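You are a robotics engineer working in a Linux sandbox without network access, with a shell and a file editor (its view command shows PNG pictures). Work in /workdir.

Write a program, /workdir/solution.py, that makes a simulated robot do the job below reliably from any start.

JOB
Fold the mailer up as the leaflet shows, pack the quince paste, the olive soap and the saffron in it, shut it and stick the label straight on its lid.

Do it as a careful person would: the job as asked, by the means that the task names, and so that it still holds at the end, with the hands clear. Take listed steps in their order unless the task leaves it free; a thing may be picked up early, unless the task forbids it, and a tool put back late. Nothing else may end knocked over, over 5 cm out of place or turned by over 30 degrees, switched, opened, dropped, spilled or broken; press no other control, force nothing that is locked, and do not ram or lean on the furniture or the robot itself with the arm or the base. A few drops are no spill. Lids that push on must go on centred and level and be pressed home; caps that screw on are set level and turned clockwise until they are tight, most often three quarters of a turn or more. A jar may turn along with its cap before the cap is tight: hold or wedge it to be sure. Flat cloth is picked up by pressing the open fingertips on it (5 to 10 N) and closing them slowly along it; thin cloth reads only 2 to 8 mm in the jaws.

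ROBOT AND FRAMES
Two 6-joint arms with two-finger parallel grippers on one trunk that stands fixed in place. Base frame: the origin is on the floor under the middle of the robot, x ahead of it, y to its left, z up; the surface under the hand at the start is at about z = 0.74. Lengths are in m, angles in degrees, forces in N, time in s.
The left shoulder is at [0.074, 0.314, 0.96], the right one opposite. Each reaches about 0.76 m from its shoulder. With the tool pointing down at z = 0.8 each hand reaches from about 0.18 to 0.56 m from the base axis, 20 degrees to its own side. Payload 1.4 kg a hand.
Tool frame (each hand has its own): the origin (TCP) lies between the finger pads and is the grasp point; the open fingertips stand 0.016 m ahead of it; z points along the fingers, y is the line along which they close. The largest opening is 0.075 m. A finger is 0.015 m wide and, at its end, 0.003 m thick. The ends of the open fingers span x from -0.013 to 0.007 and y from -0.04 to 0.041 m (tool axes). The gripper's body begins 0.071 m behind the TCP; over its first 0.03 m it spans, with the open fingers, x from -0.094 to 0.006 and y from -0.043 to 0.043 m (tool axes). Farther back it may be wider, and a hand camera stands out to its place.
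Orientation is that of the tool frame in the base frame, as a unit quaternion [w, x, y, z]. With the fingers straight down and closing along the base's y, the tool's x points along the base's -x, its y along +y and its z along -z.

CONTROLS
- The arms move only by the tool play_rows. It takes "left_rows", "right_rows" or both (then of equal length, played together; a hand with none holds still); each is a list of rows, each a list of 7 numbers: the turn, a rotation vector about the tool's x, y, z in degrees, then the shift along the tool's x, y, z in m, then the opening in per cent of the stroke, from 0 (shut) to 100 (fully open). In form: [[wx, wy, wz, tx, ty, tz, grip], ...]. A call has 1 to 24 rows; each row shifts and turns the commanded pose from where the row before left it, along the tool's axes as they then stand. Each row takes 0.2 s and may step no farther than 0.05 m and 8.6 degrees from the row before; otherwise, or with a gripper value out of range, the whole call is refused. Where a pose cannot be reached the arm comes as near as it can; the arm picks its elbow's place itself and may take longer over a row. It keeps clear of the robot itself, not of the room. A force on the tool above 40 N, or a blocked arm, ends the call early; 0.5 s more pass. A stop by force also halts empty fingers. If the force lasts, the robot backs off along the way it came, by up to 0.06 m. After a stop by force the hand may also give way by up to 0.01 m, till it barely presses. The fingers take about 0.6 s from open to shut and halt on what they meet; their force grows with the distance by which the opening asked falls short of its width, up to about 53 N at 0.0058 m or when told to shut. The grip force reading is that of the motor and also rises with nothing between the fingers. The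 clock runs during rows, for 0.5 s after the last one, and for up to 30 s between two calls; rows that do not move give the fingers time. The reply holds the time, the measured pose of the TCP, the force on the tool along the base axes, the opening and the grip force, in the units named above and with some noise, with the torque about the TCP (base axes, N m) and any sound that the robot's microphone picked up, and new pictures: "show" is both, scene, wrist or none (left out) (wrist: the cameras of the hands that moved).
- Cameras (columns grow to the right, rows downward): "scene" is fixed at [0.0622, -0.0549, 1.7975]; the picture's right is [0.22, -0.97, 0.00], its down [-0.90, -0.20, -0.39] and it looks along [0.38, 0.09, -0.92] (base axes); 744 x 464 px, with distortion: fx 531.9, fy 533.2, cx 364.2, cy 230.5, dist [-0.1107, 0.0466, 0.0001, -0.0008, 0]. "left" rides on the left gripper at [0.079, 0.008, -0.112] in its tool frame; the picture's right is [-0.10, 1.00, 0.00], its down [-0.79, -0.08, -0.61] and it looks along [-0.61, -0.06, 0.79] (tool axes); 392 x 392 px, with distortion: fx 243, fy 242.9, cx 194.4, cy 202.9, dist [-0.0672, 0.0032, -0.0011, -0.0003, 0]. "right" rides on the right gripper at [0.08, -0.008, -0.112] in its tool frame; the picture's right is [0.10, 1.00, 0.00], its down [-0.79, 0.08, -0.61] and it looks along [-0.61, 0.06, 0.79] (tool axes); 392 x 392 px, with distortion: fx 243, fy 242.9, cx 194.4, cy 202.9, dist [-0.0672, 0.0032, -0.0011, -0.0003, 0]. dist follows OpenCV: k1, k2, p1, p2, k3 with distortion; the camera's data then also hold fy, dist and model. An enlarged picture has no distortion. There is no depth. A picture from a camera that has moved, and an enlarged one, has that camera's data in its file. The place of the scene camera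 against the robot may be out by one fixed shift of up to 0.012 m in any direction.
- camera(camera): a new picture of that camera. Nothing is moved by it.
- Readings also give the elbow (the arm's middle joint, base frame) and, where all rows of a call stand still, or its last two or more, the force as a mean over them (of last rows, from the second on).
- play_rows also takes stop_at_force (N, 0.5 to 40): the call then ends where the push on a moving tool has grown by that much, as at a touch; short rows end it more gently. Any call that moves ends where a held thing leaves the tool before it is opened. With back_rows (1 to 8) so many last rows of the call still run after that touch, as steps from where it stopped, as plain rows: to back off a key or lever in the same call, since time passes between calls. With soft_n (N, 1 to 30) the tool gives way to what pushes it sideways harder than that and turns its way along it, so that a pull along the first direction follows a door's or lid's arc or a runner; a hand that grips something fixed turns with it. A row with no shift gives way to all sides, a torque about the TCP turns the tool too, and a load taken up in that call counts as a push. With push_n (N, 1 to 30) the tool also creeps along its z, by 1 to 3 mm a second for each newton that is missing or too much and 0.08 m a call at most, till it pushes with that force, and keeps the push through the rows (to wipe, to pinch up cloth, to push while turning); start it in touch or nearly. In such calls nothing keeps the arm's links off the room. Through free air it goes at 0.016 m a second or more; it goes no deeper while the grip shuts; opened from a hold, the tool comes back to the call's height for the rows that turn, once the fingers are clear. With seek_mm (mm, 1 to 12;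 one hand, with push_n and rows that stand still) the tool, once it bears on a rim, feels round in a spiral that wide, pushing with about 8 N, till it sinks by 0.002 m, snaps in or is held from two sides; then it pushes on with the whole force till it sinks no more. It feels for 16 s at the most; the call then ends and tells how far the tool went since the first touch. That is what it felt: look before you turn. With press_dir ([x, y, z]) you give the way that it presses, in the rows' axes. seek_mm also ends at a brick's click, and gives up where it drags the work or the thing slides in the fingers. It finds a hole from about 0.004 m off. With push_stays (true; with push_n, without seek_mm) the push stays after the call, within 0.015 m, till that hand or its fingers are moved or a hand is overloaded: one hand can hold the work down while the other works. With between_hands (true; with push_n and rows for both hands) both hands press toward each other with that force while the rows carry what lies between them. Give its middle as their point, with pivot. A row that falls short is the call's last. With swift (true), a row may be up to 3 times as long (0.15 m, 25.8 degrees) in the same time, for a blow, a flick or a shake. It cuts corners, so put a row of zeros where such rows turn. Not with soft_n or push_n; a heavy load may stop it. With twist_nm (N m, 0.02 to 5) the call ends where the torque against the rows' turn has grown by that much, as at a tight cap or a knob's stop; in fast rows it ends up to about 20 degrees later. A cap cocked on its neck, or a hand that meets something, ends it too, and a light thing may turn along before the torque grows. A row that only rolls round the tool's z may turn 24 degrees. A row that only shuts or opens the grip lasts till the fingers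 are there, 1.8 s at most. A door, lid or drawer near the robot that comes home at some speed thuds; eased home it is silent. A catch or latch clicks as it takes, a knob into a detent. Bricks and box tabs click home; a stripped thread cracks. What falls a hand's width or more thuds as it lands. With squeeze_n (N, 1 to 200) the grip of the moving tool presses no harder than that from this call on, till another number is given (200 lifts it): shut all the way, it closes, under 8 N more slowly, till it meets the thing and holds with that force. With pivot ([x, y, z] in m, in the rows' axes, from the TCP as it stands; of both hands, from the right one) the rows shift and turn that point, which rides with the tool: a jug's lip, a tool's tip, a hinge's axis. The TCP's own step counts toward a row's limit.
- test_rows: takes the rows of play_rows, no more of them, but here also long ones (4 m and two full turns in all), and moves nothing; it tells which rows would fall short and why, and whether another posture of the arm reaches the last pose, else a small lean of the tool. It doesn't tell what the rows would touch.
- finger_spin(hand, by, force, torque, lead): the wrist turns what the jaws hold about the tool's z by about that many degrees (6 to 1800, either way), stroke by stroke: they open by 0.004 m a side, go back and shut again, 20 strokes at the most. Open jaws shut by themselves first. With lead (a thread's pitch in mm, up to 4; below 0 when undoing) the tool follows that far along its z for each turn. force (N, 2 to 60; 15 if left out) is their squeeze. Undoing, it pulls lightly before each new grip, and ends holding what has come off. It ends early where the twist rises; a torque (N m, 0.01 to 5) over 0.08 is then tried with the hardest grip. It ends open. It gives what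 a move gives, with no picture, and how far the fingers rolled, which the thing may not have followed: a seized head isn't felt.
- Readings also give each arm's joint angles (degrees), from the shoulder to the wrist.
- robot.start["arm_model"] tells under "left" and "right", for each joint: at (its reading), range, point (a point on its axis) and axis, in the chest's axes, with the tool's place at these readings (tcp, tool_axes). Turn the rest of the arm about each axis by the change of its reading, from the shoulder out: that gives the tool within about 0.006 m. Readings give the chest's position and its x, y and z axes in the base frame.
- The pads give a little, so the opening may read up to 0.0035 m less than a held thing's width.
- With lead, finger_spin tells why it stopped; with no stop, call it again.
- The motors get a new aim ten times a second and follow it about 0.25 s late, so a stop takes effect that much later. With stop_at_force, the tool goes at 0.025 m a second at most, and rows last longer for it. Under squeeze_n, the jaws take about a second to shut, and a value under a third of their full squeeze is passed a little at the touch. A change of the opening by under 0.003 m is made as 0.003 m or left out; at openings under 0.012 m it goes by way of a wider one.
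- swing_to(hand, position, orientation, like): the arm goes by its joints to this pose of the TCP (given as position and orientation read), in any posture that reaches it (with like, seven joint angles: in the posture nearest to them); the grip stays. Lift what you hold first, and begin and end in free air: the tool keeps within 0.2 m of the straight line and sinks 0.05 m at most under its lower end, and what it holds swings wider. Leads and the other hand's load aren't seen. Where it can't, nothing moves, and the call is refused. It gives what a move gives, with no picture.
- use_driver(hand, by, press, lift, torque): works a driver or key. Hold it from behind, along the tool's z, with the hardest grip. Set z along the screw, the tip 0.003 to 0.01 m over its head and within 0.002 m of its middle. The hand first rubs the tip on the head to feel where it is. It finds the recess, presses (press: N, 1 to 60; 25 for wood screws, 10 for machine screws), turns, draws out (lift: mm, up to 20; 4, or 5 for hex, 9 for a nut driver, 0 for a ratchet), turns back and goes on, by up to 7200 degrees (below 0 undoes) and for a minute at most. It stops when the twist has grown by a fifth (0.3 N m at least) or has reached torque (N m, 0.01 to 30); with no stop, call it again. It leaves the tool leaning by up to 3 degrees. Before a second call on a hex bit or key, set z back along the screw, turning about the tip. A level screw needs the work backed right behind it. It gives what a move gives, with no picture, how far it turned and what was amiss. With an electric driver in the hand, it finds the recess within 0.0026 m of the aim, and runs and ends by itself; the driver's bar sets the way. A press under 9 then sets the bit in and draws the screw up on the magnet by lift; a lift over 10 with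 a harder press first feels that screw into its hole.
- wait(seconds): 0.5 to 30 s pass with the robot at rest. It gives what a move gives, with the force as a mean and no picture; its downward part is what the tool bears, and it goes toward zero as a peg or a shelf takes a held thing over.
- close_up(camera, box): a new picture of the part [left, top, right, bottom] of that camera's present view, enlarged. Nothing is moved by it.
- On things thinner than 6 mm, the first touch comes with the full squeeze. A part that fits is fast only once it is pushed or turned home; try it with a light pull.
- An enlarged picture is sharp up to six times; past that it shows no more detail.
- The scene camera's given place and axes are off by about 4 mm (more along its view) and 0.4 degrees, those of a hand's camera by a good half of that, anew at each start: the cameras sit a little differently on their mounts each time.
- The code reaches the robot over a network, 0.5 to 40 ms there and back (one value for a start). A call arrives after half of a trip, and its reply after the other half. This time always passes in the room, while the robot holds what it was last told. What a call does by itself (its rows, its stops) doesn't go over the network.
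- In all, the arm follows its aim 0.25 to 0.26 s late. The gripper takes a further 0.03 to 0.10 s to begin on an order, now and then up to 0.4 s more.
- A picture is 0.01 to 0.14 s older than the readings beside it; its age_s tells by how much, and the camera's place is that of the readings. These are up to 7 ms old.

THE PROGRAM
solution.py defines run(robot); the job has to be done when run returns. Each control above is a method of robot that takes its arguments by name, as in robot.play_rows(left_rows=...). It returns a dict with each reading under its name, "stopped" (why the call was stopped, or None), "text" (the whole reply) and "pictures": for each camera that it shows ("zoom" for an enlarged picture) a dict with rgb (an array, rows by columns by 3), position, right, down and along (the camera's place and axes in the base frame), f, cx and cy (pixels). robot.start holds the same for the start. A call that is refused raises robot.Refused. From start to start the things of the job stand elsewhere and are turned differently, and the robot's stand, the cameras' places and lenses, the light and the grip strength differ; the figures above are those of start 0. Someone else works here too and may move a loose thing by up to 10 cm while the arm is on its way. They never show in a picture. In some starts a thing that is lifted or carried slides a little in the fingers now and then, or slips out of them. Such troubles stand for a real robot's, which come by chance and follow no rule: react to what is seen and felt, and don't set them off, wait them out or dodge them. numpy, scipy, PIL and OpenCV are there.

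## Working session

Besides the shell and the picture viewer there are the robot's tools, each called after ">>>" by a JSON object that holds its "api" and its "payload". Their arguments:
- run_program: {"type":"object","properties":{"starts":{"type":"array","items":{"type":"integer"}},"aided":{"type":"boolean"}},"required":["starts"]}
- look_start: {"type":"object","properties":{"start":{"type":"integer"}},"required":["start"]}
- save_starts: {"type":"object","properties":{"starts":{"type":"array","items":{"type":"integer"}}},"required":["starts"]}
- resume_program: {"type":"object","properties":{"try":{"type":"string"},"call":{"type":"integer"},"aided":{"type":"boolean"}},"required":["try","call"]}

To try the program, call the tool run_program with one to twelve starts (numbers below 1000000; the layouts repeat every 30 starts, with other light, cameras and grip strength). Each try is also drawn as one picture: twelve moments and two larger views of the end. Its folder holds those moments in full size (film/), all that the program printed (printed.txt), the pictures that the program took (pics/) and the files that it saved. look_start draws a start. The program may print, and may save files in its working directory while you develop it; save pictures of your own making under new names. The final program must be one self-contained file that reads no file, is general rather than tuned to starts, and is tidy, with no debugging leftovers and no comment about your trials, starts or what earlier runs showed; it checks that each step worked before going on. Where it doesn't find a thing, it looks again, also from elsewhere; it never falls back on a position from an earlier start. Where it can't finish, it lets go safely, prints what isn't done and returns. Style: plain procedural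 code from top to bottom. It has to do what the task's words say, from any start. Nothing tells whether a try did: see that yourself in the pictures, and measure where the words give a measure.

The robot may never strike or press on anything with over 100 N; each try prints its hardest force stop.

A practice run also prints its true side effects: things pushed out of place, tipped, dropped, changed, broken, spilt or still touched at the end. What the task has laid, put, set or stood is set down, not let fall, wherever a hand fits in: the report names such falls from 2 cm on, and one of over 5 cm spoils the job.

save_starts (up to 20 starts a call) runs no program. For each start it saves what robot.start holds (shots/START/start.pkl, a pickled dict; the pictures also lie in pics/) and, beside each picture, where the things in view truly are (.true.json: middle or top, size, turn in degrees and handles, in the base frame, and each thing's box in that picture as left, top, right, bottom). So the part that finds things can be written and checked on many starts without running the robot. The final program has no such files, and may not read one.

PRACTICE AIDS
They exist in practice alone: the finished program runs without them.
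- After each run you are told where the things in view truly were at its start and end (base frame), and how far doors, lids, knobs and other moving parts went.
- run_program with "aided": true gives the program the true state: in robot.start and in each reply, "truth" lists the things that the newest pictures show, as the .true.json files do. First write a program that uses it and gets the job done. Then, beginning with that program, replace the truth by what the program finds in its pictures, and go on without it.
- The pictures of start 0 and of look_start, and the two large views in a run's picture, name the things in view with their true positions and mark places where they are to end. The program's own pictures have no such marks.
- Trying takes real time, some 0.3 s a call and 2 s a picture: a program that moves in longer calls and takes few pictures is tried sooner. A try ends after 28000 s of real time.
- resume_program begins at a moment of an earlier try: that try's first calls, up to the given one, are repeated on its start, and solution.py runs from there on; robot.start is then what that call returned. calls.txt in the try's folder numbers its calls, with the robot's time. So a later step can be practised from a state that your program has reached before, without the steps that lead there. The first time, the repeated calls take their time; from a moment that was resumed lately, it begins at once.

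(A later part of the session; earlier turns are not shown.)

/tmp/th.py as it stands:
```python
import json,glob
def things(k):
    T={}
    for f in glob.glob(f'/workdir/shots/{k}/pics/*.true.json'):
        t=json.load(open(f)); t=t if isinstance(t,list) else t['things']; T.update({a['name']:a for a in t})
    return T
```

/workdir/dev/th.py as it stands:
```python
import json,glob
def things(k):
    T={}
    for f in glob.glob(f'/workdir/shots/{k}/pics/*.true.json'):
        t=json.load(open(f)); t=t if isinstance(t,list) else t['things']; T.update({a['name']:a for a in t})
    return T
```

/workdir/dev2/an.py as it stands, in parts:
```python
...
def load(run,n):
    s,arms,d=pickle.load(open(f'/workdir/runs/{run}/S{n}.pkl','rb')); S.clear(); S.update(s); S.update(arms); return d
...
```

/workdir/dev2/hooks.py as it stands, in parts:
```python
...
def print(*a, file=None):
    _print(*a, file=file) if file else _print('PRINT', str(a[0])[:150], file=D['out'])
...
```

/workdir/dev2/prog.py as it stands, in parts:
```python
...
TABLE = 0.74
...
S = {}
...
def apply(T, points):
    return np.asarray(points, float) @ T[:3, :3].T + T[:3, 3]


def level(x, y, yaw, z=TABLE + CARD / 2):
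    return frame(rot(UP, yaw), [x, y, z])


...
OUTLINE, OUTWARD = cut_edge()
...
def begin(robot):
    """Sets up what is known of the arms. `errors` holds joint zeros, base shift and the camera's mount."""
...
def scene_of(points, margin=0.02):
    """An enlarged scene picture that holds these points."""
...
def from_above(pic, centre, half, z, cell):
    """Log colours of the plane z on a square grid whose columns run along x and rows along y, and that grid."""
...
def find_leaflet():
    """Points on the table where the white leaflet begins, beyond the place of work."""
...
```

```bash
cd /workdir; grep -n "pick" runs/103_start{61,65,72}/log.txt | cut -c10-200
```

```text
start61/log.txt:9:.pick(olive soap,left,180,20,0) @47-67 61s False (442,441,166.7) in box[-294.0,135.6,-117.0] z0.749 t0
start61/log.txt:13:.pick(olive soap,left,180,20,0) @76-96 77s False (442,441,166.7) in box[-294.0,135.6,-117.0] z0.749 t0
start61/log.txt:17:.pick(olive soap,left,180,20,0) @105-125 93s False (442,441,166.7) in box[-294.0,135.6,-117.0] z0.749 t0
start61/log.txt:21:.pick(olive soap,left,180,20,0) @134-154 110s False (442,441,166.7) in box[-294.0,135.6,-117.0] z0.749 t0
start61/log.txt:25:.pick(olive soap,left,180,20,0) @163-183 126s False (442,441,166.7) in box[-294.0,135.6,-117.0] z0.749 t0
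start61/log.txt:29:.pick(olive soap,left,180,20,0) @192-212 142s False (442,441,166.7) in box[-294.0,135.6,-117.0] z0.749 t0
start61/log.txt:33:.pick(olive soap,left,180,20,0) @221-237 154s True (444,441,165.7) in box[-293.6,137.6,-118.0] z0.86 t0
start61/log.txt:37:.pick(quince paste,left,0,20,0) @258-278 179s False (284,432,75.7) in box[-322.8,-19.9,152.0] z0.749 t0
start61/log.txt:41:.pick(quince paste,left,0,20,0) @287-307 194s False (280,433,74.7) in box[-324.6,-23.6,151.0] z0.749 t0
start61/log.txt:45:.pick(quince paste,left,0,20,0) @316-336 209s False (275,434,75.7) in box[-326.7,-28.2,152.0] z0.749 t0
start61/log.txt:49:.pick(quince paste,left,0,20,0) @345-365 224s False (271,436,74.7) in box[-329.6,-31.7,151.0] z0.749 t0
start61/log.txt:53:.pick(quince paste,left,0,20,0) @374-394 238s False (269,436,73.7) in box[-330.0,-33.6,150.0] z0.749 t0
start61/log.txt:61:.pick(quince paste,left,0,20,0) @420-440 264s False (269,436,73.7) in box[-330.0,-33.6,150.0] z0.749 t0
start61/log.txt:65:.pick(quince paste,left,0,20,0) @449-469 279s False (266,438,72.7) in box[-332.6,-36.1,149.0] z0.749 t0
start61/log.txt:69:.pick(quince paste,left,0,20,0) @478-498 294s False (264,438,71.7) in box[-333.1,-38.0,148.0] z0.749 t0
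start61/log.txt:73:.pick(quince paste,left,0,20,0) @507-527 309s False (259,440,70.7) in box[-336.2,-42.5,147.0] z0.749 t0
start61/log.txt:77:.pick(quince paste,left,0,20,0) @536-552 321s True (259,447,69.7) in box[-343.0,-40.9,146.0] z0.865 t1
start61/log.txt:136:..pick(olive soap,left,0,28) @1134-1154 917s False (379,489,-147.3) in box[-351.1,-140.6,-38.0] z0.749 t0
start61/log.txt:139:..pick(olive soap,left,0,28) @1164-1184 942s False (379,489,-147.3) in box[-351.1,-140.6,-38.0] z0.749 t0
start61/log.txt:142:..pick(olive soap,left,0,28) @1194-1214 967s False (379,489,-147.3) in box[-351.1,-140.6,-38.0] z0.749 t0
start61/log.txt:145:..pick(olive soap,left,0,28) @1224-1244 993s False (379,489,-147.3) in box[-351.1,-140.6,-38.0] z0.749 t0
start61/log.txt:148:..pick(olive soap,left,0,28) @1254-1274 1018s False (379,490,-147.3) in box[-352.0,-140.9,-38.0] z0.749 t0
start61/log.txt:151:..pick(olive soap,left,0,28) @1284-1304 1044s False (378,491,-148.3) in box[-352.6,-142.2,-39.0] z0.749 t0
start61/log.txt:154:..pick(olive soap,left,0,28) @1314-1334 1070s False (377,492,-148.3) in box[-353.2,-143.5,-39.0] z0.749 t0
start61/log.txt:166:..pick(olive soap,left,0,28) @1389-1409 1141s False (377,494,-148.3) in box[-351.7,-134.3,-41.0] z0.749 t0
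start61/log.txt:169:..pick(olive soap,left,0,28) @1419-1439 1166s False (376,494,-148.3) in box[-351.4,-135.2,-41.0] z0.749 t0
start61/log.txt:172:..pick(olive soap,left,0,28) @1449-1469 1191s False (375,495,-148.3) in box[-352.1,-136.5,-41.0] z0.749 t0
start61/log.txt:175:..pick(olive soap,left,0,28) @1479-1499 1216s False (375,495,-148.3) in box[-352.1,-136.5,-41.0] z0.749 t0
start61/log.txt:178:..pick(olive soap,left,0,28) @1509-1525 1238s True (373,497,-147.3) in box[-353.3,-139.0,-40.0] z0.863 t0
start61/log.txt:183:..pick(quince paste,left,0,28) @1555-1575 1280s False (475,494,83.7) in box[-381.1,-40.7,-169.0] z0.749 t0
start61/log.txt:186:..pick(quince paste,left,0,28) @1585-1605 1306s False (473,495,83.7) in box[-381.4,-43.0,-169.0] z0.749 t0
start61/log.txt:189:..pick(quince paste,left,0,28) @1615-1635 1331s False (472,495,82.7) in box[-381.1,-43.9,-170.0] z0.749 t0
start61/log.txt:192:..pick(quince paste,left,0,28) @1645-1665 1357s False (469,496,80.7) in box[-381.1,-47.1,-172.0] z0.749 t0
start61/log.txt:195:..pick(quince paste,left,0,28) @1675-1695 1384s False (468,496,80.7) in box[-380.8,-48.0,-172.0] z0.749 t0
start61/log.txt:198:..pick(quince paste,left,0,28) @1705-1721 1407s True (465,497,80.7) in box[-380.8,-51.2,-172.0] z0.861 t0
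start61/log.txt:203:..pick(saffron,right,270,15) @1753-1769 1449s True (406,-293,38.7) in box[391.5,128.3,146.0] z0.865 t0
start65/log.txt:9:.pick(olive soap,left,0,20,0) @47-67 60s False (297,346,75.1) in box[-237.5,-90.6,150.0] z0.749 t0
start65/log.txt:13:.pick(olive soap,left,0,20,0) @76-96 77s False (293,347,74.1) in box[-239.5,-94.2,149.0] z0.749 t0
start65/log.txt:17:.pick(olive soap,left,0,20,0) @105-125 94s False (288,349,75.1) in box[-242.8,-98.5,150.0] z0.749 t0
start65/log.txt:21:.pick(olive soap,left,0,20,0) @134-150 107s True (289,351,75.1) in box[-244.4,-97.0,150.0] z0.862 t1
start65/log.txt:25:.pick(quince paste,left,180,20,0) @171-191 134s False (442,402,-34.9) in box[-254.1,63.9,40.0] z0.749 t0
start65/log.txt:29:.pick(quince paste,left,180,20,0) @200-220 150s False (440,399,-33.9) in box[-251.7,61.2,41.0] z0.749 t0
start65/log.txt:33:.pick(quince paste,left,180,20,0) @229-249 168s False (439,398,-33.9) in box[-250.8,61.0,41.0] z0.749 t0
start65/log.txt:37:.pick(quince paste,left,180,20,0) @258-278 184s False (439,397,-33.9) in box[-250.8,61.0,41.0] z0.749 t0
start65/log.txt:41:.pick(quince paste,left,180,20,0) @287-307 202s False (436,393,-33.9) in box[-248.6,61.9,40.0] z0.749 t0
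start65/log.txt:45:.pick(quince paste,left,180,20,0) @316-332 215s True (438,390,-34.9) in box[-247.5,69.4,38.0] z0.859 t0
start65/log.txt:106:..pick(olive soap,left,0,28) @929-949 835s False (376,490,30.1) in box[-346.4,-150.6,140.0] z0.749 t0
start65/log.txt:109:..pick(olive soap,left,0,28) @959-979 861s False (376,490,30.1) in box[-346.4,-150.6,140.0] z0.749 t0
start65/log.txt:112:..pick(olive soap,left,0,28) @989-1009 886s False (376,490,30.1) in box[-346.4,-150.6,140.0] z0.749 t0
start65/log.txt:115:..pick(olive soap,left,0,28) @1019-1039 911s False (376,490,30.1) in box[-346.4,-150.6,140.0] z0.749 t0
start65/log.txt:118:..pick(olive soap,left,0,28) @1049-1069 936s False (376,490,30.1) in box[-346.4,-150.6,140.0] z0.749 t0
start65/log.txt:121:..pick(olive soap,left,0,28) @1079-1099 961s False (376,490,30.1) in box[-346.4,-150.6,140.0] z0.749 t0
start65/log.txt:124:..pick(olive soap,left,0,28) @1109-1129 986s False (376,490,30.1) in box[-346.4,-150.6,140.0] z0.749 t0
start65/log.txt:136:..pick(olive soap,left,0,28) @1184-1204 1059s False (376,490,30.1) in box[-338.3,-151.3,141.0] z0.749 t0
start65/log.txt:139:..pick(olive soap,left,0,28) @1214-1234 1084s False (376,490,30.1) in box[-338.3,-151.3,141.0] z0.749 t0
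start65/log.txt:142:..pick(olive soap,left,0,28) @1244-1264 1110s False (376,490,30.1) in box[-338.3,-151.3,141.0] z0.749 t0
start65/log.txt:145:..pick(olive soap,left,0,28) @1274-1294 1135s False (376,490,30.1) in box[-338.3,-151.3,141.0] z0.749 t0
start65/log.txt:148:..pick(olive soap,left,0,28) @1304-1324 1160s False (376,490,30.1) in box[-338.3,-151.3,141.0] z0.749 t0
start65/log.txt:151:..pick(olive soap,left,0,28) @1334-1354 1185s False (376,490,30.1) in box[-338.3,-151.3,141.0] z0.749 t0
start65/log.txt:154:..pick(olive soap,left,0,28) @1364-1380 1208s True (378,495,31.1) in box[-343.6,-151.2,142.0] z0.863 t1
start65/log.txt:159:..pick(quince paste,left,0,28) @1410-1430 1251s False (472,490,85.1) in box[-372.7,-61.6,-164.0] z0.749 t0
start65/log.txt:162:..pick(quince paste,left,0,28) @1440-1460 1278s False (472,490,85.1) in box[-372.7,-61.6,-164.0] z0.749 t0
start65/log.txt:165:..pick(quince paste,left,0,28) @1470-1490 1304s False (469,490,84.1) in box[-371.6,-64.4,-165.0] z0.749 t0
start65/log.txt:168:..pick(quince paste,left,0,28) @1500-1520 1330s False (468,490,84.1) in box[-371.2,-65.4,-165.0] z0.749 t0
start65/log.txt:171:..pick(quince paste,left,0,28) @1530-1550 1357s False (465,491,83.1) in box[-371.1,-68.5,-166.0] z0.749 t0
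start65/log.txt:174:..pick(quince paste,left,0,28) @1560-1580 1383s False (463,492,82.1) in box[-371.3,-70.8,-167.0] z0.749 t0
start65/log.txt:177:..pick(quince paste,left,0,28) @1590-1610 1409s False (458,492,83.1) in box[-369.5,-75.4,-166.0] z0.749 t0
start65/log.txt:189:..pick(quince paste,left,0,28) @1665-1685 1482s False (457,493,83.1) in box[-378.4,-62.0,-169.0] z0.749 t0
start65/log.txt:192:..pick(quince paste,left,0,28) @1695-1715 1509s False (452,493,83.1) in box[-376.8,-66.7,-169.0] z0.749 t0
start65/log.txt:195:..pick(quince paste,left,0,28) @1725-1745 1534s False (449,493,84.1) in box[-375.9,-69.6,-168.0] z0.749 t0
start65/log.txt:198:..pick(quince paste,left,0,28) @1755-1775 1560s False (445,494,83.1) in box[-375.6,-73.7,-169.0] z0.749 t0
start65/log.txt:201:..pick(quince paste,left,0,28) @1785-1805 1586s False (442,495,84.1) in box[-375.6,-76.8,-168.0] z0.749 t0
start65/log.txt:204:..pick(quince paste,left,0,28) @1815-1835 1612s False (438,495,83.1) in box[-374.4,-80.6,-169.0] z0.749 t0
start65/log.txt:207:..pick(quince paste,left,0,28) @1845-1865 1638s False (433,496,84.1) in box[-373.8,-85.7,-168.0] z0.749 t0
start72/log.txt:9:.pick(olive soap,left,270,45,0) @52-68 63s True (697,324,131.7) in box[-286.1,136.3,-120.0] z0.856 t0
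start72/log.txt:13:.pick(quince paste,left,0,20,0) @96-116 97s False (407,322,8.7) in box[-193.6,-138.6,117.0] z0.749 t0
start72/log.txt:17:.pick(quince paste,left,0,20,0) @131-151 118s False (407,322,8.7) in box[-193.6,-138.6,117.0] z0.749 t0
start72/log.txt:21:.pick(quince paste,left,0,20,0) @166-186 138s False (407,321,8.7) in box[-192.7,-138.3,117.0] z0.749 t0
start72/log.txt:25:.pick(quince paste,left,0,20,0) @202-218 156s True (408,320,8.7) in box[-192.0,-137.1,117.0] z0.864 t1
start72/log.txt:87:..pick(olive soap,left,0,28) @815-835 779s False (383,496,120.7) in box[-360.1,-143.0,-130.0] z0.749 t0
start72/log.txt:90:..pick(olive soap,left,0,28) @845-865 807s False (383,496,120.7) in box[-360.1,-143.0,-130.0] z0.749 t0
start72/log.txt:93:..pick(olive soap,left,0,28) @875-895 834s False (384,496,120.7) in box[-360.4,-142.1,-130.0] z0.749 t0
start72/log.txt:96:..pick(olive soap,left,0,28) @905-921 858s True (388,497,120.7) in box[-363.6,-138.9,-130.0] z0.862 t1
start72/log.txt:101:..pick(quince paste,left,0,28) @951-971 904s False (486,489,23.7) in box[-387.9,-43.7,133.0] z0.749 t0
start72/log.txt:104:..pick(quince paste,left,0,28) @981-997 926s True (485,483,24.7) in box[-381.9,-42.7,134.0] z0.857 t1
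start72/log.txt:109:..pick(saffron,right,270,15) @1029-1049 970s False (427,-302,-122.3) in box[377.9,161.8,-13.0] z0.748 t0
start72/log.txt:112:..pick(saffron,right,270,15) @1059-1079 997s False (424,-308,-122.3) in box[384.5,161.0,-13.0] z0.748 t0
start72/log.txt:115:..pick(saffron,right,270,15) @1089-1109 1022s False (421,-314,-120.3) in box[391.2,160.1,-11.0] z0.748 t0
start72/log.txt:118:..pick(saffron,right,270,15) @1119-1139 1048s False (417,-321,-120.3) in box[399.1,158.6,-11.0] z0.748 t0
start72/log.txt:121:..pick(saffron,right,270,15) @1149-1169 1074s False (412,-330,-118.3) in box[409.3,156.8,-9.0] z0.748 t0
start72/log.txt:124:..pick(saffron,right,270,15) @1179-1195 1096s True (413,-338,-117.3) in box[416.5,160.3,-8.0] z0.86 t1
```

```bash
cd /workdir; cat /tmp/g; /tmp/g 103_start65 936 949 "" 260; echo; /tmp/g 102_start49 785 795 "" 260
```

```text
#!/bin/bash
# /tmp/g run a b [sed-expr] : compact calls
awk -v a=$2 -v b=$3 '($1>=a && $1<=b)|| ($2>=a && $2<=b && $1=="!!")' /workdir/runs/$1/calls_log.txt | grep -v " pause:" | sed -E "s/ mine\S+//; s/ [0-9]+s ([a-z_]+):/ \1:/; ${4:-s/zzz//}" | cut -c1-${5:-190}
937 pick:1212 |l p[-349,-146,4] e[1,-2,-1] F[1,-1,2] g65 |M(400,113,-109.9) t0 ba89 fr90 LBE90 LFE90 LI99 LO90 LT80 li-12 RBE90 RFE90 RI99 RO90 RT80 tu15
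939 pick:1212 |l p[-350,-143,5] e[-1,1,0] F[0,1,1] g65 |M(400,113,-109.9) t0 ba89 fr90 LBE90 LFE90 LI99 LO90 LT80 li-12 RBE90 RFE90 RI99 RO90 RT80 tu15
941 pick:1212 |l p[-349,-143,5] e[0,0,0] F[-1,1,1] g65 |M(400,113,-109.9) t0 ba89 fr90 LBE90 LFE90 LI99 LO90 LT80 li-12 RBE90 RFE90 RI99 RO90 RT80 tu15
943 pick:1214 |l p[-349,-146,2] e[1,-2,-3] F[-1,0,0] g43 |M(400,113,-109.9) t0 ba89 fr90 LBE90 LFE90 LI99 LO90 LT80 li-12 RBE90 RFE90 RI99 RO90 RT80 tu15
945 pick:1219 |l p[-348,-145,2] e[2,-1,-3] F[1,1,3] g60 |M(400,113,-109.9) t0 ba89 fr90 LBE90 LFE90 LI99 LO90 LT80 li-12 RBE90 RFE90 RI99 RO90 RT80 tu15
947 pick:1220 |l p[-348,-142,125] e[0,1,0] F[-1,0,-2] g60 |M(400,113,-109.9) t0 ba89 fr90 LBE90 LFE90 LI99 LO90 LT80 li-12 RBE90 RFE90 RI99 RO90 RT80 tu15
949 pick:1221 |l p[-286,-292,231] e[0,-1,2] F[1,-1,-1] g60 |M(400,113,-109.9) t0 ba89 fr90 LBE90 LFE90 LI99 LO90 LT80 li-12 RBE90 RFE90 RI99 RO90 RT80 tu15

787 pick:1197 |l p[-364,-113,64] e[1,-1,-1] F[0,0,3] g65 |M(397,105,-105.3) t0 ba89 fr90 LBE90 LFE90 LI98 LO90 LT81 li-11 RBE90 RFE90 RI99 RO90 RT81 tu14
791 pick:1201 |l p[-368,-113,5] e[0,-1,0] F[0,1,3] g65 |M(397,105,-105.3) t0 ba89 fr90 LBE90 LFE90 LI98 LO90 LT81 li-11 RBE90 RFE90 RI99 RO90 RT81 tu14
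793 pick:1202 |l p[-368,-113,4] e[1,-1,-1] F[0,-1,2] g40/6 |M(397,105,-105.3) t0 ba89 fr90 LBE90 LFE90 LI98 LO90 LT81 li-11 RBE90 RFE90 RI99 RO90 RT81 tu14
795 pick:1205 |l p[-368,-111,117] e[1,1,2] F[1,1,-4] g40/6 |M(397,105,-105.3) t0 ba89 fr90 LBE90 LFE90 LI98 LO90 LT81 li-11 RBE90 RFE90 RI99 RO90 RT81 tu14
```

```bash
cd /workdir; cut -c1-250 runs/103_start64/log.txt | head -70
```

```text
== 0 survey @0 0s real 0s cpu 1s
.sight(left) @4-24 25s 3 views miss[1.1 1.5 0.7] err[ 0.  -1.3  0.7  0.9  0.7 -2.3] [16. 12. -1.]
.sight(right) @24-40 47s 3 views miss[1.2 1.9 1.4] err[-0.9 -2.   2.4  3.  -1.1 -0.9] [27. 23. -2.]
== 1 clear_table @40 47s real 63s cpu 4s
.find(label) @40-50 55s (500,-206,-81.5) off[-5.6,-21.7,1.6]
.find(olive soap) @50-52 55s (693,507,2.2) off[-3.2,5.3,178.3]
.find(quince paste) @52-54 55s (463,605,135.1) off[-5.9,0.2,0.2]
.find(saffron) @54-61 61s (418,-193,-0.6) off[-19.0,1.2,5.4]
== 2 lay_out @61 61s real 88s cpu 5s
.drag((320,60,-38.1)) @68-78 82s M(327,82,-51.1) t0 mine[-48.0,83.1,-35.0] 
.drag((380,140,-3.9)) @84-96 103s M(364,143,-15.1) t0 mine[-18.7,-69.8,-36.8] 
.drag((380,100,0.0)) @102-112 121s M(377,108,0.9) t0 mine[-10.9,32.5,-16.5] 
.sight(left) @118-138 143s 6 views miss[2.3 0.7 1.  1.6 1.1 2.4] err[-0.5 -1.1  0.6  1.   0.6 -3. ] [16.  9. -0.]
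.sight(right) @138-154 164s 6 views miss[1.4 1.7 2.6 2.6 1.  1.5] err[-0.6 -0.7  1.   3.2 -1.1 -0.7] [26. 17. -1.]
== 3 lift_flaps @154 164s real 256s cpu 13s
.break_crease(front,-0.045,0.0643) @154-172 185s M(378,109,0.9) t0 mine[0.1,-2.3,-0.2] fr24
.see @177 lrs [0.1,-2.3,-0.2]->[-0.9,0.9,-0.5] m0.01 *fr20/24
.break_crease(tuck,0.0,0.0589) @177-195 210s M(378,112,0.9) t0 mine[-0.9,-2.1,-0.5] fr24 tu24
.see @200 lrs [-0.9,-2.1,-0.5]->[-1.0,-0.5,-0.4] m0.01 *tu23/24
== 4 fold_back_wall @200 214s real 326s cpu 22s
.raise_back() @200-218 241s M(379,112,0.9) t0 mine[-2.0,-0.5,-0.4] ba44 fr24 tu15
  ?? 227 ['press:1397', 'go:463', 'drive:2256'] right hand would fall short: row 3..(row 3: the arm would meet the robot's body; short by 0.025 m and 4.0 degrees; another posture of the arm reaches the last pose)
  ?? 228 ['press:1397', 'go:463', 'drive:2256'] right hand would fall short: row 3..(row 3: the arm would meet the robot's body; short by 0.023 m and 4.0 degrees; another posture of the arm reaches the last pose)
  ?? 229 ['press:1397', 'go:463', 'drive:2256'] right hand would fall short: row 3..(row 3: the arm would meet the robot's body; short by 0.022 m and 4.0 degrees; no clear posture reaches the last pose from here; it does with the tool turned by [-9
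  ?? 230 ['press:1397', 'go:463', 'drive:2256'] right hand would fall short: row 3..(row 3: the arm would meet the robot's body; short by 0.021 m and 4.0 degrees; no clear posture reaches the last pose from here; it does with the tool turned by [-9
  ?? 231 ['press:1397', 'go:463', 'drive:2256'] right hand would fall short: row 3..(row 3: the arm would meet the robot's body; short by 0.014 m and 2.0 degrees; no clear posture reaches the last pose from here; it does with the tool turned by [-9
.crease_back() @218-231 TROUBLE right hand would fall short: row 3, 4 (row 3: the arm would meet the robot's body; short by 0.014 m and 2.0 degrees; no clear posture reaches the last pose from here; it does with the tool turned by [-9.0, 11.0, 4.0] d
FAIL right hand would fall short: row 3, 4 (row 3: the arm would meet the robot's body; short by 0.014 m and 2.0 degrees; no clear posture reaches the last pose from here; it does with the tool turned by [-9.0, 11.0, 4.0] degrees about the base axes)
PRINT Trouble: right hand would fall short: row 3, 4 (row 3: the arm would meet the robot's body; short by 0.014 m and 2.0 degrees; no clear posture reaches
  ?? 243 ['<lambda>:2073', 'go:463', 'drive:2256'] right hand would fall short: row 2..(row 2: the arm would meet the robot's body; short by 0.015 m and 0.0 degrees; no clear posture reaches the last pose from here; it does with the tool turned by [-
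  ?? 244 ['<lambda>:2073', 'go:463', 'drive:2256'] right hand would fall short: row 2..(row 2: the arm would meet the robot's body; short by 0.015 m and 0.0 degrees; no clear posture reaches the last pose from here; it does with the tool turned by [-
  ?? 245 ['<lambda>:2073', 'go:463', 'drive:2256'] right hand would fall short: row 2..(row 2: the arm would meet the robot's body; short by 0.015 m and 0.0 degrees; no clear posture reaches the last pose from here; it does with the tool turned by [-
  ?? 246 ['<lambda>:2073', 'go:463', 'drive:2256'] right hand would fall short: row 2..(row 2: the arm would meet the robot's body; short by 0.015 m and 0.0 degrees; no clear posture reaches the last pose from here; it does with the tool turned by [-
  ?? 247 ['<lambda>:2073', 'go:463', 'drive:2256'] right hand would fall short: row 2..(row 2: the arm would meet the robot's body; short by 0.015 m and 0.0 degrees; no clear posture reaches the last pose from here; it does with the tool turned by [-
PRINT The right hand is hindered: right hand would fall short: row 2, 3, 4 (row 2: the arm would meet the robot's body; short by 0.015 m and 0.0 degrees; no
.withdraw() @232-251 265s M(378,114,0.9) t0 mine[-1.0,-2.5,-0.4] ba38 fr23 tu16
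.see @258 lrs [-1.0,-2.5,-0.4]->[-7.7,-0.9,-1.5] m0.01 *ba27/38 *li18/-0 *fr20/23 *tu33/16
.raise_back() @258-268 TROUBLE the tuck flap is not between the fingers M(378,114,0.9) t0 mine[-7.7,-0.9,-1.5] ba38 fr23 tu16
FAIL the tuck flap is not between the fingers ['fold_back_wall:1537', 'raise_back:1497', 'pinch_tuck:1487'] @268
PRINT Trouble: the tuck flap is not between the fingers.
.withdraw() @269-285 303s M(378,114,0.9) t0 mine[-7.7,-0.9,-1.5] ba38 fr23 tu16
.see @292 lrs [-7.7,-0.9,-1.5]->[-3.8,-0.0,-0.2] m0.01 *ba27/38 *li19/-0 *fr21/23 *tu34/16
.raise_back() @292-302 TROUBLE the tuck flap is not between the fingers M(378,114,0.9) t0 mine[-3.8,-0.0,-0.2] ba38 fr23 tu16
FAIL the tuck flap is not between the fingers ['fold_back_wall:1537', 'raise_back:1497', 'pinch_tuck:1487'] @302
PRINT Trouble: the tuck flap is not between the fingers.
.withdraw() @303-319 341s M(378,113,0.9) t0 mine[-3.8,1.0,-0.2] ba38 fr23 tu16
TROUBLE gave up []
== end @324 344s real 491s cpu 33s M(378,113,0.9) t0 mine[-3.8,1.0,-0.2] ba38 fr23 tu16
```

```bash
cd /workdir; grep -E "drag|lay_out" runs/103_start67/log.txt | cut -c1-160 | head -50
```

```text
== 2 lay_out @243 150s real 247s cpu 10s
.drag((320,120,-94.8)) @246-256 169s M(328,142,-112.8) t0 mine[45.6,36.7,-30.0] 
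.drag((320,80,-64.4)) @258-268 187s M(332,115,-82.8) t0 mine[-26.2,-1.2,-29.6] 
.drag((320,40,-34.2)) @270-280 204s M(330,55,-39.8) t0 mine[-37.0,47.0,-42.5] 
.drag((380,100,0.0)) @282-292 222s M(360,100,-6.8) t0 mine[-23.3,-48.3,-32.9] 
.drag((380,100,0.0)) @294-304 238s M(389,103,-4.8) t0 mine[-28.2,-6.8,-1.1] 
.drag((350,80,0.0)) @306-316 255s M(348,84,-1.8) t0 mine[40.2,20.6,-2.3] 
.drag((380,100,0.0)) @318-328 271s M(384,102,-0.8) t0 mine[-34.3,-18.9,-0.1] 
.drag((365,100,0.0)) @330-340 287s M(364,100,-0.8) t0 mine[20.3,1.5,0.9] 
.drag((380,100,0.0)) @342-352 303s M(389,100,-0.8) t0 mine[-24.0,-1.9,0.1] 
.drag((350,100,0.0)) @354-364 320s M(347,100,0.2) t0 mine[42.6,0.2,-0.5] 
.drag((380,100,0.0)) @366-376 336s M(386,100,0.2) t0 mine[-38.2,0.4,0.4] 
.drag((365,100,0.0)) @378-388 352s M(360,100,-0.8) t0 mine[26.8,-0.6,1.0] 
.drag((380,100,0.0)) @390-400 369s M(383,100,0.2) t0 mine[-22.2,0.1,-0.3] 
.drag((365,100,0.0)) @402-412 385s M(357,101,1.2) t0 mine[27.0,-2.9,-0.4] 
FAIL the blank can't be brought to the work place ['lay_out:1386'] @414
.drag((380,100,0.0)) @432-442 413s M(385,101,0.2) t0 mine[-27.0,-0.5,1.0] 
.drag((365,100,0.0)) @444-454 430s M(358,100,1.2) t0 mine[28.1,-0.3,-0.7] 
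.drag((380,100,0.0)) @456-466 446s M(387,100,0.2) t0 mine[-27.9,-0.4,1.1] 
.drag((365,100,0.0)) @468-478 462s M(359,101,0.2) t0 mine[28.2,-1.9,0.7] 
.drag((380,100,0.0)) @480-490 478s M(384,100,0.2) t0 mine[-23.9,1.1,0.8] 
.drag((365,100,0.0)) @492-502 494s M(359,100,1.2) t0 mine[25.9,-1.9,-0.6] 
.drag((380,100,0.0)) @504-514 511s M(384,101,0.2) t0 mine[-24.1,-1.1,1.0] 
.drag((365,100,0.0)) @516-526 527s M(361,100,0.2) t0 mine[23.8,0.0,0.9] 
.drag((380,100,0.0)) @528-538 544s M(385,100,0.2) t0 mine[-23.0,0.1,0.0] 
.drag((365,100,0.0)) @540-550 560s M(363,101,0.2) t0 mine[22.9,-1.7,0.3] 
.drag((380,100,0.0)) @552-562 576s M(385,101,0.2) t0 mine[-21.7,-0.1,0.6] 
.drag((365,100,0.0)) @564-574 592s M(362,100,0.2) t0 mine[23.1,0.1,0.2] 
.drag((380,100,0.0)) @576-586 608s M(385,101,0.2) t0 mine[-22.5,-0.9,0.4] 
.drag((365,100,0.0)) @588-598 624s M(358,101,1.2) t0 mine[27.2,-1.1,-0.7] 
FAIL the blank can't be brought to the work place ['lay_out:1386'] @600
.drag((380,100,0.0)) @618-628 652s M(387,100,0.2) t0 mine[-28.6,0.5,1.2] 
.drag((350,100,0.0)) @630-640 668s M(347,100,1.2) t0 mine[40.1,-1.6,-0.9] 
.drag((380,100,0.0)) @642-652 685s M(384,101,0.2) t0 mine[-36.5,-1.4,1.4] 
.drag((365,100,0.0)) @654-664 701s M(364,101,-0.8) t0 mine[20.6,-0.8,1.4] 
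.drag((380,80,0.0)) @666-676 717s M(382,81,-0.8) t0 mine[-18.8,19.4,0.8] 
```

```bash
cd /workdir; ls runs/103_start64 runs/103_start64/film | head -40; python3 - <<'EOF'
from PIL import Image
import glob
ims=[]
for r in ('103_start64','103_start67'):
    f=sorted(glob.glob(f'/workdir/runs/{r}/film/*'))
    print(f[:14])
EOF
```

```text
runs/103_start64:
S0.pkl
S102.pkl
S154.pkl
S177.pkl
S200.pkl
S218.pkl
S231.pkl
S232.pkl
S258.pkl
S268.pkl
S269.pkl
S292.pkl
S302.pkl
S303.pkl
S324.pkl
S40.pkl
S61.pkl
S68.pkl
S84.pkl
calls.txt
calls_log.txt
film
film.png
log.pkl
log.txt
pics
printed.txt
shots.pkl
solution.py

runs/103_start64/film:
00_0s.png
01_18s.png
02_42s.png
03_59s.png
04_82s.png
05_102s.png
06_132s.png
07_158s.png
['/workdir/runs/103_start64/film/00_0s.png', '/workdir/runs/103_start64/film/01_18s.png', '/workdir/runs/103_start64/film/02_42s.png', '/workdir/runs/103_start64/film/03_59s.png', '/workdir/runs/103_start64/film/04_82s.png', '/workdir/runs/103_start64/film/05_102s.png', '/workdir/runs/103_start64/film/06_132s.png', '/workdir/runs/103_start64/film/07_158s.png', '/workdir/runs/103_start64/film/08_193s.png', '/workdir/runs/103_start64/film/09_234s.png', '/workdir/runs/103_start64/film/10_294s.png', '/workdir/runs/103_start64/film/11_344s.png']
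['/workdir/runs/103_start67/film/00_0s.png', '/workdir/runs/103_start67/film/01_50s.png', '/workdir/runs/103_start67/film/02_119s.png', '/workdir/runs/103_start67/film/03_192s.png', '/workdir/runs/103_start67/film/04_309s.png', '/workdir/runs/103_start67/film/05_488s.png', '/workdir/runs/103_start67/film/06_751s.png', '/workdir/runs/103_start67/film/07_927s.png', '/workdir/runs/103_start67/film/08_1145s.png', '/workdir/runs/103_start67/film/09_1409s.png', '/workdir/runs/103_start67/film/10_1921s.png', '/workdir/runs/103_start67/film/11_2173s.png']
```

View /workdir/runs/103_start64/film.png

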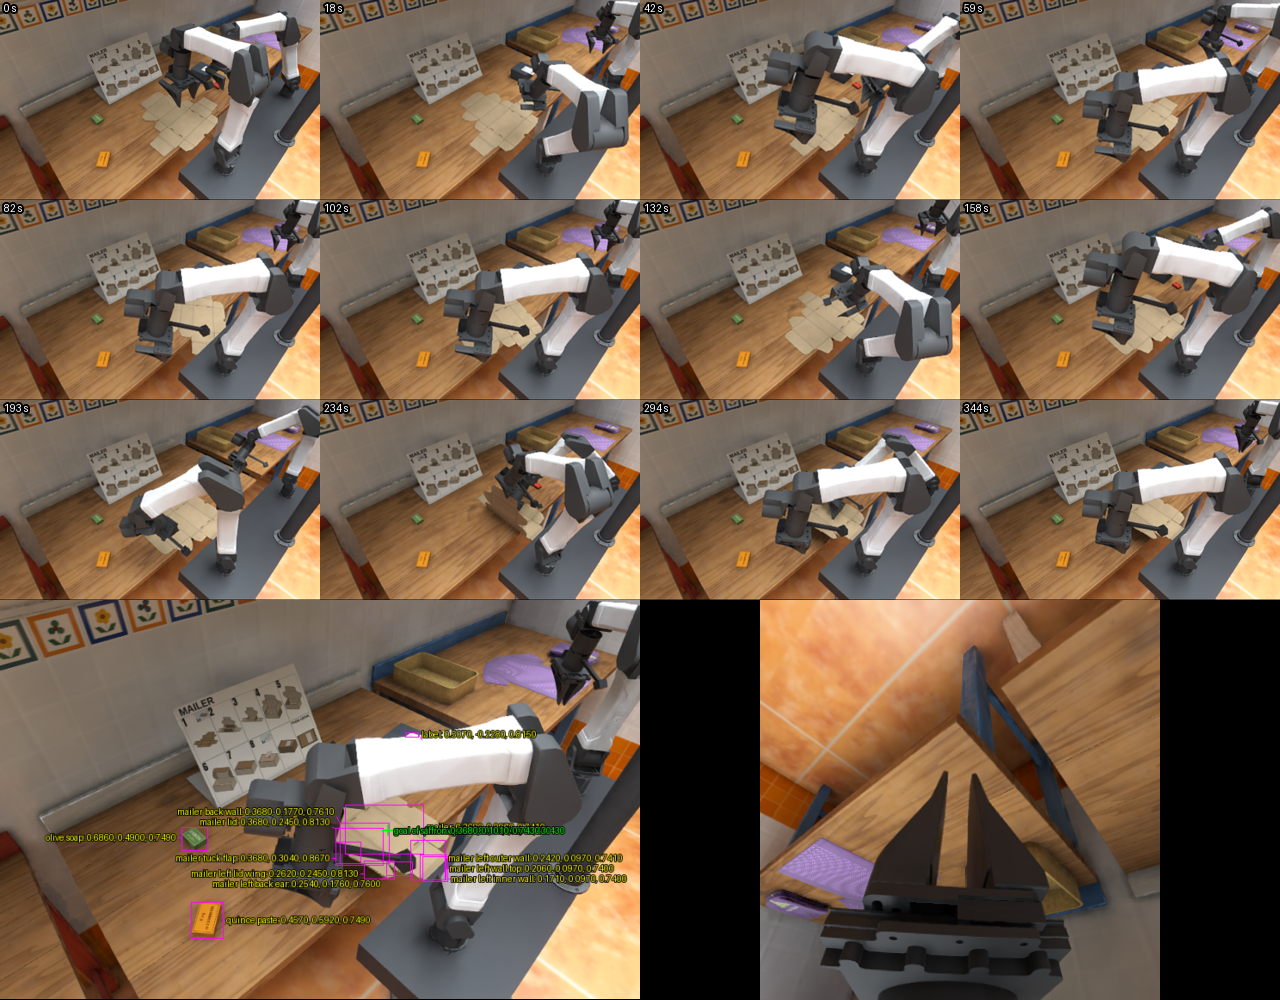

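```bash
cd /workdir; sed -n 1,80p dev2/fake.py; ls shots | tr '\n' ' '; grep -h "^.drag" runs/{098,102,103}_start*/log.txt | wc -l; for r in runs/{098,102,103}_start*; do echo -n "$r: "; grep "^.drag" $r/log.txt | tail -1 | cut -c1-70 | tr '\n' ' '; grep -c "^.drag" $r/log.txt | tr '\n' ' ';  grep "sight(right)" $r/log.txt | tail -1 | grep -o "\[[^[]*$"; done
```

```text
"""A robot without physics or pictures, to try the planning."""
import sys,types,pickle,json,glob,time,traceback; sys.path[:0]=['/workdir/dev2','/workdir/dev']
import prog as P
from prog import *
from th import things
W={}
def fake_call(name,**kw):
    if name=='test_rows': return dict(text='ok')
    r=dict(S['reply']); r.update(text='heard: click',stopped=None); S['clicks']+=1
    if name=='play_rows':
        W['t']+=0.2*len(kw.get('left_rows') or kw['right_rows'])+0.5; W['calls']+=1
        for h in HANDS:
            if h+'_rows' in kw:
                q=S[h]['aim']; q=q-S[h]['errors'][:6]-FLEX*torques(h,q,S[h]['push'],1.0); a=np.zeros(7); a[JOINTS]=q; r[h+'_joint angles']=a
                T=chain(h,q)[0]; x,y,z,w=Rotation.from_matrix(T[:3,:3]).as_quat(); r[h+'_position']=T[:3,3]; r[h+'_orientation']=[w,x,y,z]
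                r[h+'_opening']=max(0.002,S[h]['gap']+(0.004 if kw.get('squeeze_n')==7 else 0))
    if name=='wait': W['t']+=kw['seconds']
    S['reply']=r; return r
P.call=fake_call
def true(name):
    t=W['things'][name]; return level(*t['centre'][:2],t['yaw'],TABLE+CARD/2 if name=='mailer' else P.HEIGHTS[name])
def setup(k,errors=0):
    st=pickle.load(open(f'/workdir/shots/{k%30}/start.pkl','rb'))
    begin(types.SimpleNamespace(start=st,Refused=KeyError)); W.update(t=0,calls=0,things=things(k%30),k=k)
    W['at']={n:true(n) for n in ('mailer','label',*CARTONS) if n in W['things']}
    S['M']=W['at']['mailer']; S['card']['scene']=0.45
    rng=np.random.default_rng(k); k%=30
    for h in HANDS: S[h]['errors'][:9]=errors*rng.uniform(-1,1,9)*np.r_[[1]*6,.006,.005,.003]; start_afresh(h)
def find(name):
    S['things'][name]=W['at'][name],SIZES[name]
    if name=='label': S['things']['feeder']=W['at'][name]@FEEDER,SIZES['feeder']
    return W['at'][name]
P.find=find; P.snapshot=lambda *a:None; P.fit_thing=lambda name,pic,T,least=0:(T,SIZES[name])
def see(creases={},**kw): S['angles'].update(creases)
def stowed(name,*a):
    _st(name,*a); W["at"][name]=S["things"][name][0]; return True
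_st=P.stow; P.stow=stowed
P.say=lambda *a:0; P.off=lambda *a:0; P.true_pose=lambda *a:0; P.D={'truth':{'label':{'foot_top_z':0,'tilt':0}}}
def label_near(L,least):
    W['ln']=W.get('ln',0)+1; return L if W['ln']>2 else None
P.label_near=label_near
P.see=see; P.find_blank=lambda:False
def scene_of(*a):
    p=dict(S['scene']); p['log']=np.log(cv2.GaussianBlur(np.float32(p['rgb']),(0,0),0.7)+4); return p
P.scene_of=scene_of
_wp=P.waiting_place
def wp(name,*a):
    C=_wp(name,*a); W['at'][name]=C; W.setdefault('moves',[]).append((name,a,C[:2,3].round(2).tolist())); return C
P.waiting_place=wp
_sh=P.shove
def sh(name):
    r=_sh(name); W.setdefault('moves',[]).append(('shove',name,r)); W['at'][name]=shift([0.05,0,0])@W['at'][name]; return r
P.shove=sh
_drag=P.drag
def drag(goal):
    _drag(goal); W['drags']=W.get('drags',0)+1; M=between(S['M'],goal,10)[7]; S['M']=level(*M[:2,3],yaw_of(M))
P.drag=drag
def sight(hand,views):
    W.setdefault('views',[]).append(int(sum(best_joints(hand,viewing(hand,apply(S['M'],0.03*Y),l,r))[1]<1 for l,r in views)))
P.sight=sight
if __name__=='__main__':
    a,b=int(sys.argv[2]),int(sys.argv[3])
    for k in eval(sys.argv[1]):
        W.clear(); t0=time.time()
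        try:
            setup(k,float(sys.argv[4]) if sys.argv[4:] else 0)
            park(); [sight(h,VIEWS[:3]) for h in HANDS]; out=''
            for step,_ in STEPS[a:b]:
                step(); out+=f" {W['t']:.0f}"
        except Exception as e:
            out+=f" {e!r} "+str([f"{f.name}:{f.lineno}" for f in traceback.extract_tb(e.__traceback__)][1:])
        print(k,out,'calls',W['calls'],'views',W.get('views'),'drags',W.get('drags'),W.get('moves'),f"cpu {time.time()-t0:.0f}",flush=True)
0 1 10 105 107 108 109 11 116 118 119 12 13 14 15 16 17 18 19 2 20 21 22 23 24 25 26 27 28 29 3 4 5 6 60 61 62 63 64 65 66 67 68 69 7 70 71 72 73 74 75 76 77 78 79 8 80 81 82 83 84 85 86 87 88 89 9 95 96 97 179
runs/098_start34: .drag((410,100,0.0)) @83-93 115s M(421,103,-5.3) t0 mine[0.3,2.0,-6.2] 4 [22.  2. -4.]
runs/098_start39: .drag((410,100,0.0)) @162-172 173s M(408,102,-5.5) t0 mine[-1.4,-2.3,- 4 [26. -5. -7.]
runs/098_start40: .drag((410,100,0.0)) @59-69 80s M(409,100,7.8) t0 mine[27.7,3.2,2.6]  2 [-4.  5.  3.]
runs/098_start50: .drag((410,100,0.0)) @104-114 124s M(414,100,-5.1) t0 mine[1.3,13.9,-9 3 [13.  7. -1.]
runs/098_start51: .drag((410,100,0.0)) @145-155 160s M(410,101,-3.8) t0 mine[3.5,2.7,-9. 4 [7. 2. 1.]
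runs/098_start52: .drag((410,100,0.0)) @174-184 206s M(411,99,7.3) t0 mine[0.5,-0.0,0.9] 8 [-18.  -1.   1.]
runs/098_start53: .drag((410,100,0.0)) @217-227 261s M(413,99,7.5) t0 mine[0.5,0.3,1.0]  10 [12. 13. -3.]
runs/098_start54: .drag((410,100,0.0)) @157-167 169s M(423,103,-7.4) t0 mine[2.1,4.1,-5. 5 [-13.   7.  -0.]
runs/098_start55: .drag((410,100,0.0)) @195-205 194s M(404,99,-4.1) t0 mine[-4.1,-0.1,-6 3 [-6. -1. -4.]
runs/098_start56: .drag((410,100,0.0)) @163-173 169s M(412,103,-5.6) t0 mine[1.3,-1.2,-1 3 [10. -4.  1.]
runs/098_start57: .drag((410,100,0.0)) @80-90 89s M(403,112,0.0) t0 mine[-48.0,49.0,3.0] 1 [-6.  5. -2.]
runs/098_start59: .drag((410,100,0.0)) @164-174 164s M(410,99,-7.1) t0 mine[-5.1,6.4,-12 3 [16. -2. -6.]
runs/102_start30: .drag((410,100,0.0)) @90-100 99s M(409,104,-2.4) t0 mine[-6.3,-1.2,-19 2 [ 1. 20. -2.]
runs/102_start32: .drag((410,100,0.0)) @164-174 165s M(419,106,-4.4) t0 mine[-1.2,3.1,-1 3 [24. -4. -1.]
runs/102_start33: .drag((410,100,0.0)) @126-136 152s M(404,99,-6.7) t0 mine[-0.7,0.9,-1. 5 [-15. -10.   3.]
runs/102_start38: .drag((410,100,0.0)) @154-164 169s M(416,103,-2.4) t0 mine[1.0,8.1,-10 5 [27. -1. -3.]
runs/102_start41: .drag((410,100,0.0)) @193-203 220s M(421,103,4.1) t0 mine[3.6,-2.4,2.6 8 [-8.  5. -0.]
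runs/102_start45: .drag((410,100,0.0)) @138-148 138s M(411,97,-1.2) t0 mine[1.0,-30.0,4. 2 [12. -2.  0.]
runs/102_start46: .drag((410,100,0.0)) @116-126 134s M(417,103,-2.5) t0 mine[0.3,5.1,-7. 4 [14.  3. -4.]
runs/102_start49: .drag((410,100,0.0)) @250-260 245s M(418,110,-5.3) t0 mine[-2.9,-2.2,- 3 [24.  9. -1.]
runs/102_start53: .drag((410,100,0.0)) @193-203 231s M(410,102,4.5) t0 mine[18.2,-0.7,1. 8 [12. 13. -2.]
runs/102_start55: .drag((410,100,0.0)) @157-167 158s M(401,102,-4.1) t0 mine[-14.1,-0.0, 2 [-6. -1. -5.]
runs/102_start56: .drag((410,100,0.0)) @153-163 162s M(410,104,-1.6) t0 mine[1.5,-2.8,-1 3 [ 9. -5.  1.]
runs/102_start58: .drag((410,100,0.0)) @133-143 140s M(412,104,-4.2) t0 mine[1.7,2.9,-15 3 [ 7.  6. -0.]
runs/103_start61: .drag((410,100,0.0)) @597-607 383s M(415,102,-1.3) t0 mine[3.0,8.9,-11 3 [-4. -1. -3.]
runs/103_start64: .drag((380,100,0.0)) @102-112 121s M(377,108,0.9) t0 mine[-10.9,32.5,- 3 [26. 17. -1.]
runs/103_start65: .drag((410,100,0.0)) @377-387 279s M(415,103,-0.9) t0 mine[11.6,16.4,- 3 [-18.  16.   3.]
runs/103_start66: .drag((410,100,0.0)) @253-263 195s M(416,108,-2.1) t0 mine[1.3,2.2,-20 3 [22. 14. -1.]
runs/103_start67: .drag((380,80,0.0)) @666-676 717s M(382,81,-0.8) t0 mine[-18.8,19.4,0. 33 [-21.   7.  -1.]
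runs/103_start69: .drag((410,100,0.0)) @492-502 354s M(417,107,-5.1) t0 mine[-2.1,1.7,-2 3 [28. 11. -9.]
runs/103_start72: .drag((410,100,0.0)) @275-285 234s M(417,103,-3.3) t0 mine[3.7,8.5,-8. 4 [ 5. -4. -1.]
runs/103_start73: .drag((410,100,0.0)) @392-402 338s M(418,107,-6.5) t0 mine[0.1,-0.1,-2 7 [ 0. 11. -2.]
runs/103_start74: .drag((410,100,0.0)) @513-523 416s M(420,103,-2.7) t0 mine[4.6,8.8,-7. 6 [17. -4. -5.]
runs/103_start77: .drag((410,100,0.0)) @488-498 370s M(415,104,-1.0) t0 mine[1.5,6.4,-14 3 [-4.  1. -1.]
runs/103_start78: .drag((410,100,0.0)) @275-285 270s M(405,101,-6.6) t0 mine[1.1,-0.1,-1 9 [-22.  -7.  -3.]
runs/103_start79: .drag((410,100,0.0)) @698-708 486s M(419,105,-3.5) t0 mine[7.1,12.2,-5 4 [12.  1. -2.]
```

```bash
cd /workdir; cat > /tmp/leaf.py <<'EOF'
import sys; sys.path[:0]=['/workdir/dev2','/workdir/dev']
import fake, prog as P
from prog import *
ims=[]
for k in (64,34,67,7):
    import pickle,types,os
    if not os.path.exists(f'/workdir/shots/{k}'): k%=30
    st=pickle.load(open(f'/workdir/shots/{k}/start.pkl','rb'))
    begin(types.SimpleNamespace(start=st,Refused=KeyError)); S['card']['scene']=0.45
    pic=fake.scene_of()
    log,grid=from_above(pic,(0.5,0.1),0.4,TABLE,0.002)
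    im=np.uint8(np.clip(np.exp(np.nan_to_num(log))-4,0,255)).copy()
    pts=find_leaflet()
    for p in pts: cv2.circle(im,(int((p[0]-0.1)/0.002),int((p[1]+0.3)/0.002)),1,(255,0,0),-1)
    for p in apply(level(0.41,0.10,0),OUTLINE): cv2.circle(im,(int((p[0]-0.1)/0.002),int((p[1]+0.3)/0.002)),1,(0,0,255),-1)
    print(k,pts[:,0].min() if len(pts) else None)
    ims.append(np.rot90(im[::-1][::-1],1)[:, ::-1])
from PIL import Image
Image.fromarray(np.hstack(ims)).save('/tmp/leaf.png')
EOF
python3 /tmp/leaf.py
```

```text
64 0.7640000000000002
4 0.7640000000000002
67 0.6280000000000001
7 0.6280000000000001
```

View /tmp/leaf.png

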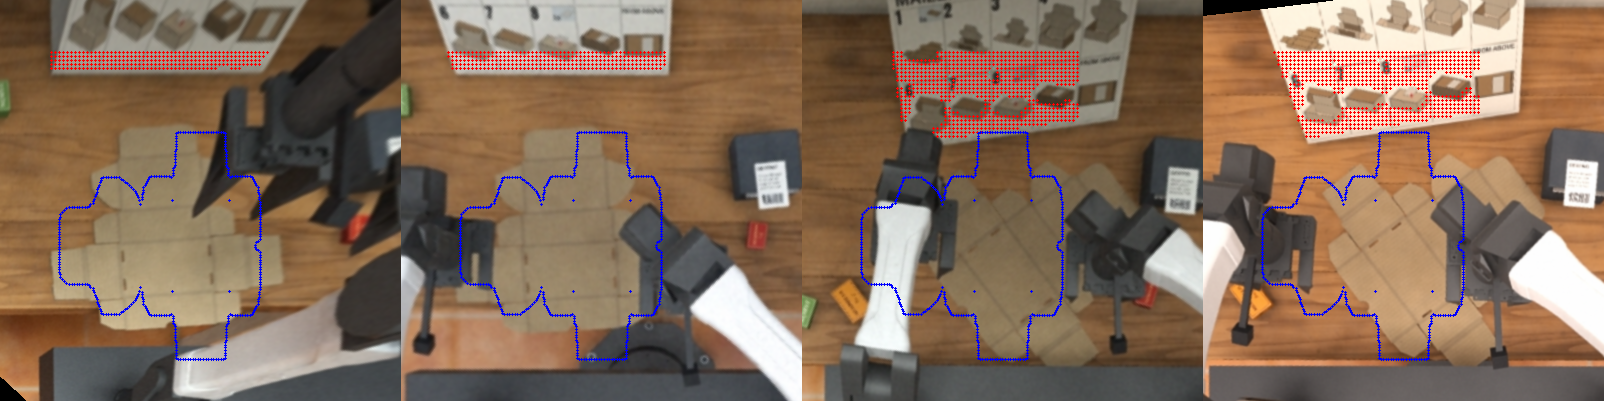

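```bash
cd /workdir; ls runs/103_start64/pics | head -30; sed -n 60,70p runs/103_start64/calls.txt | cut -c1-200; python3 - <<'EOF'
import pickle,sys
sys.path[:0]=['/workdir/dev2']
import prog
S=pickle.load(open('/workdir/runs/103_start64/S68.pkl','rb'))
print(type(S), S.keys() if hasattr(S,'keys') else len(S))
print(S['card'], {k:(v[0][:3,3].round(3)) for k,v in S['things'].items()})
print(S['scene']['correction'].round(4) if 'scene' in S else None)
EOF
```

```text
000_left.json
000_left.png
000_right.json
000_right.png
000_scene.json
000_scene.png
003_zoom.json
003_zoom.png
004_zoom.json
004_zoom.png
009_left.json
009_left.png
014_left.json
014_left.png
019_left.json
019_left.png
022_zoom.json
022_zoom.png
023_zoom.json
023_zoom.png
027_zoom.json
027_zoom.png
028_zoom.json
028_zoom.png
033_right.json
033_right.png
038_right.json
038_right.png
043_right.json
043_right.png
60 59.2 s test_rows
61 61.3 s play_rows
62 61.3 s close_up
63 61.4 s close_up
64 61.7 s close_up
65 61.8 s test_rows
66 63.3 s play_rows
67 63.3 s close_up
68 63.8 s close_up
69 64.0 s test_rows
70 69.1 s play_rows
<class 'tuple'> 3Traceback (most recent call last):
  File "<stdin>", line 6, in <module>
TypeError: tuple indices must be integers or slices, not str
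```

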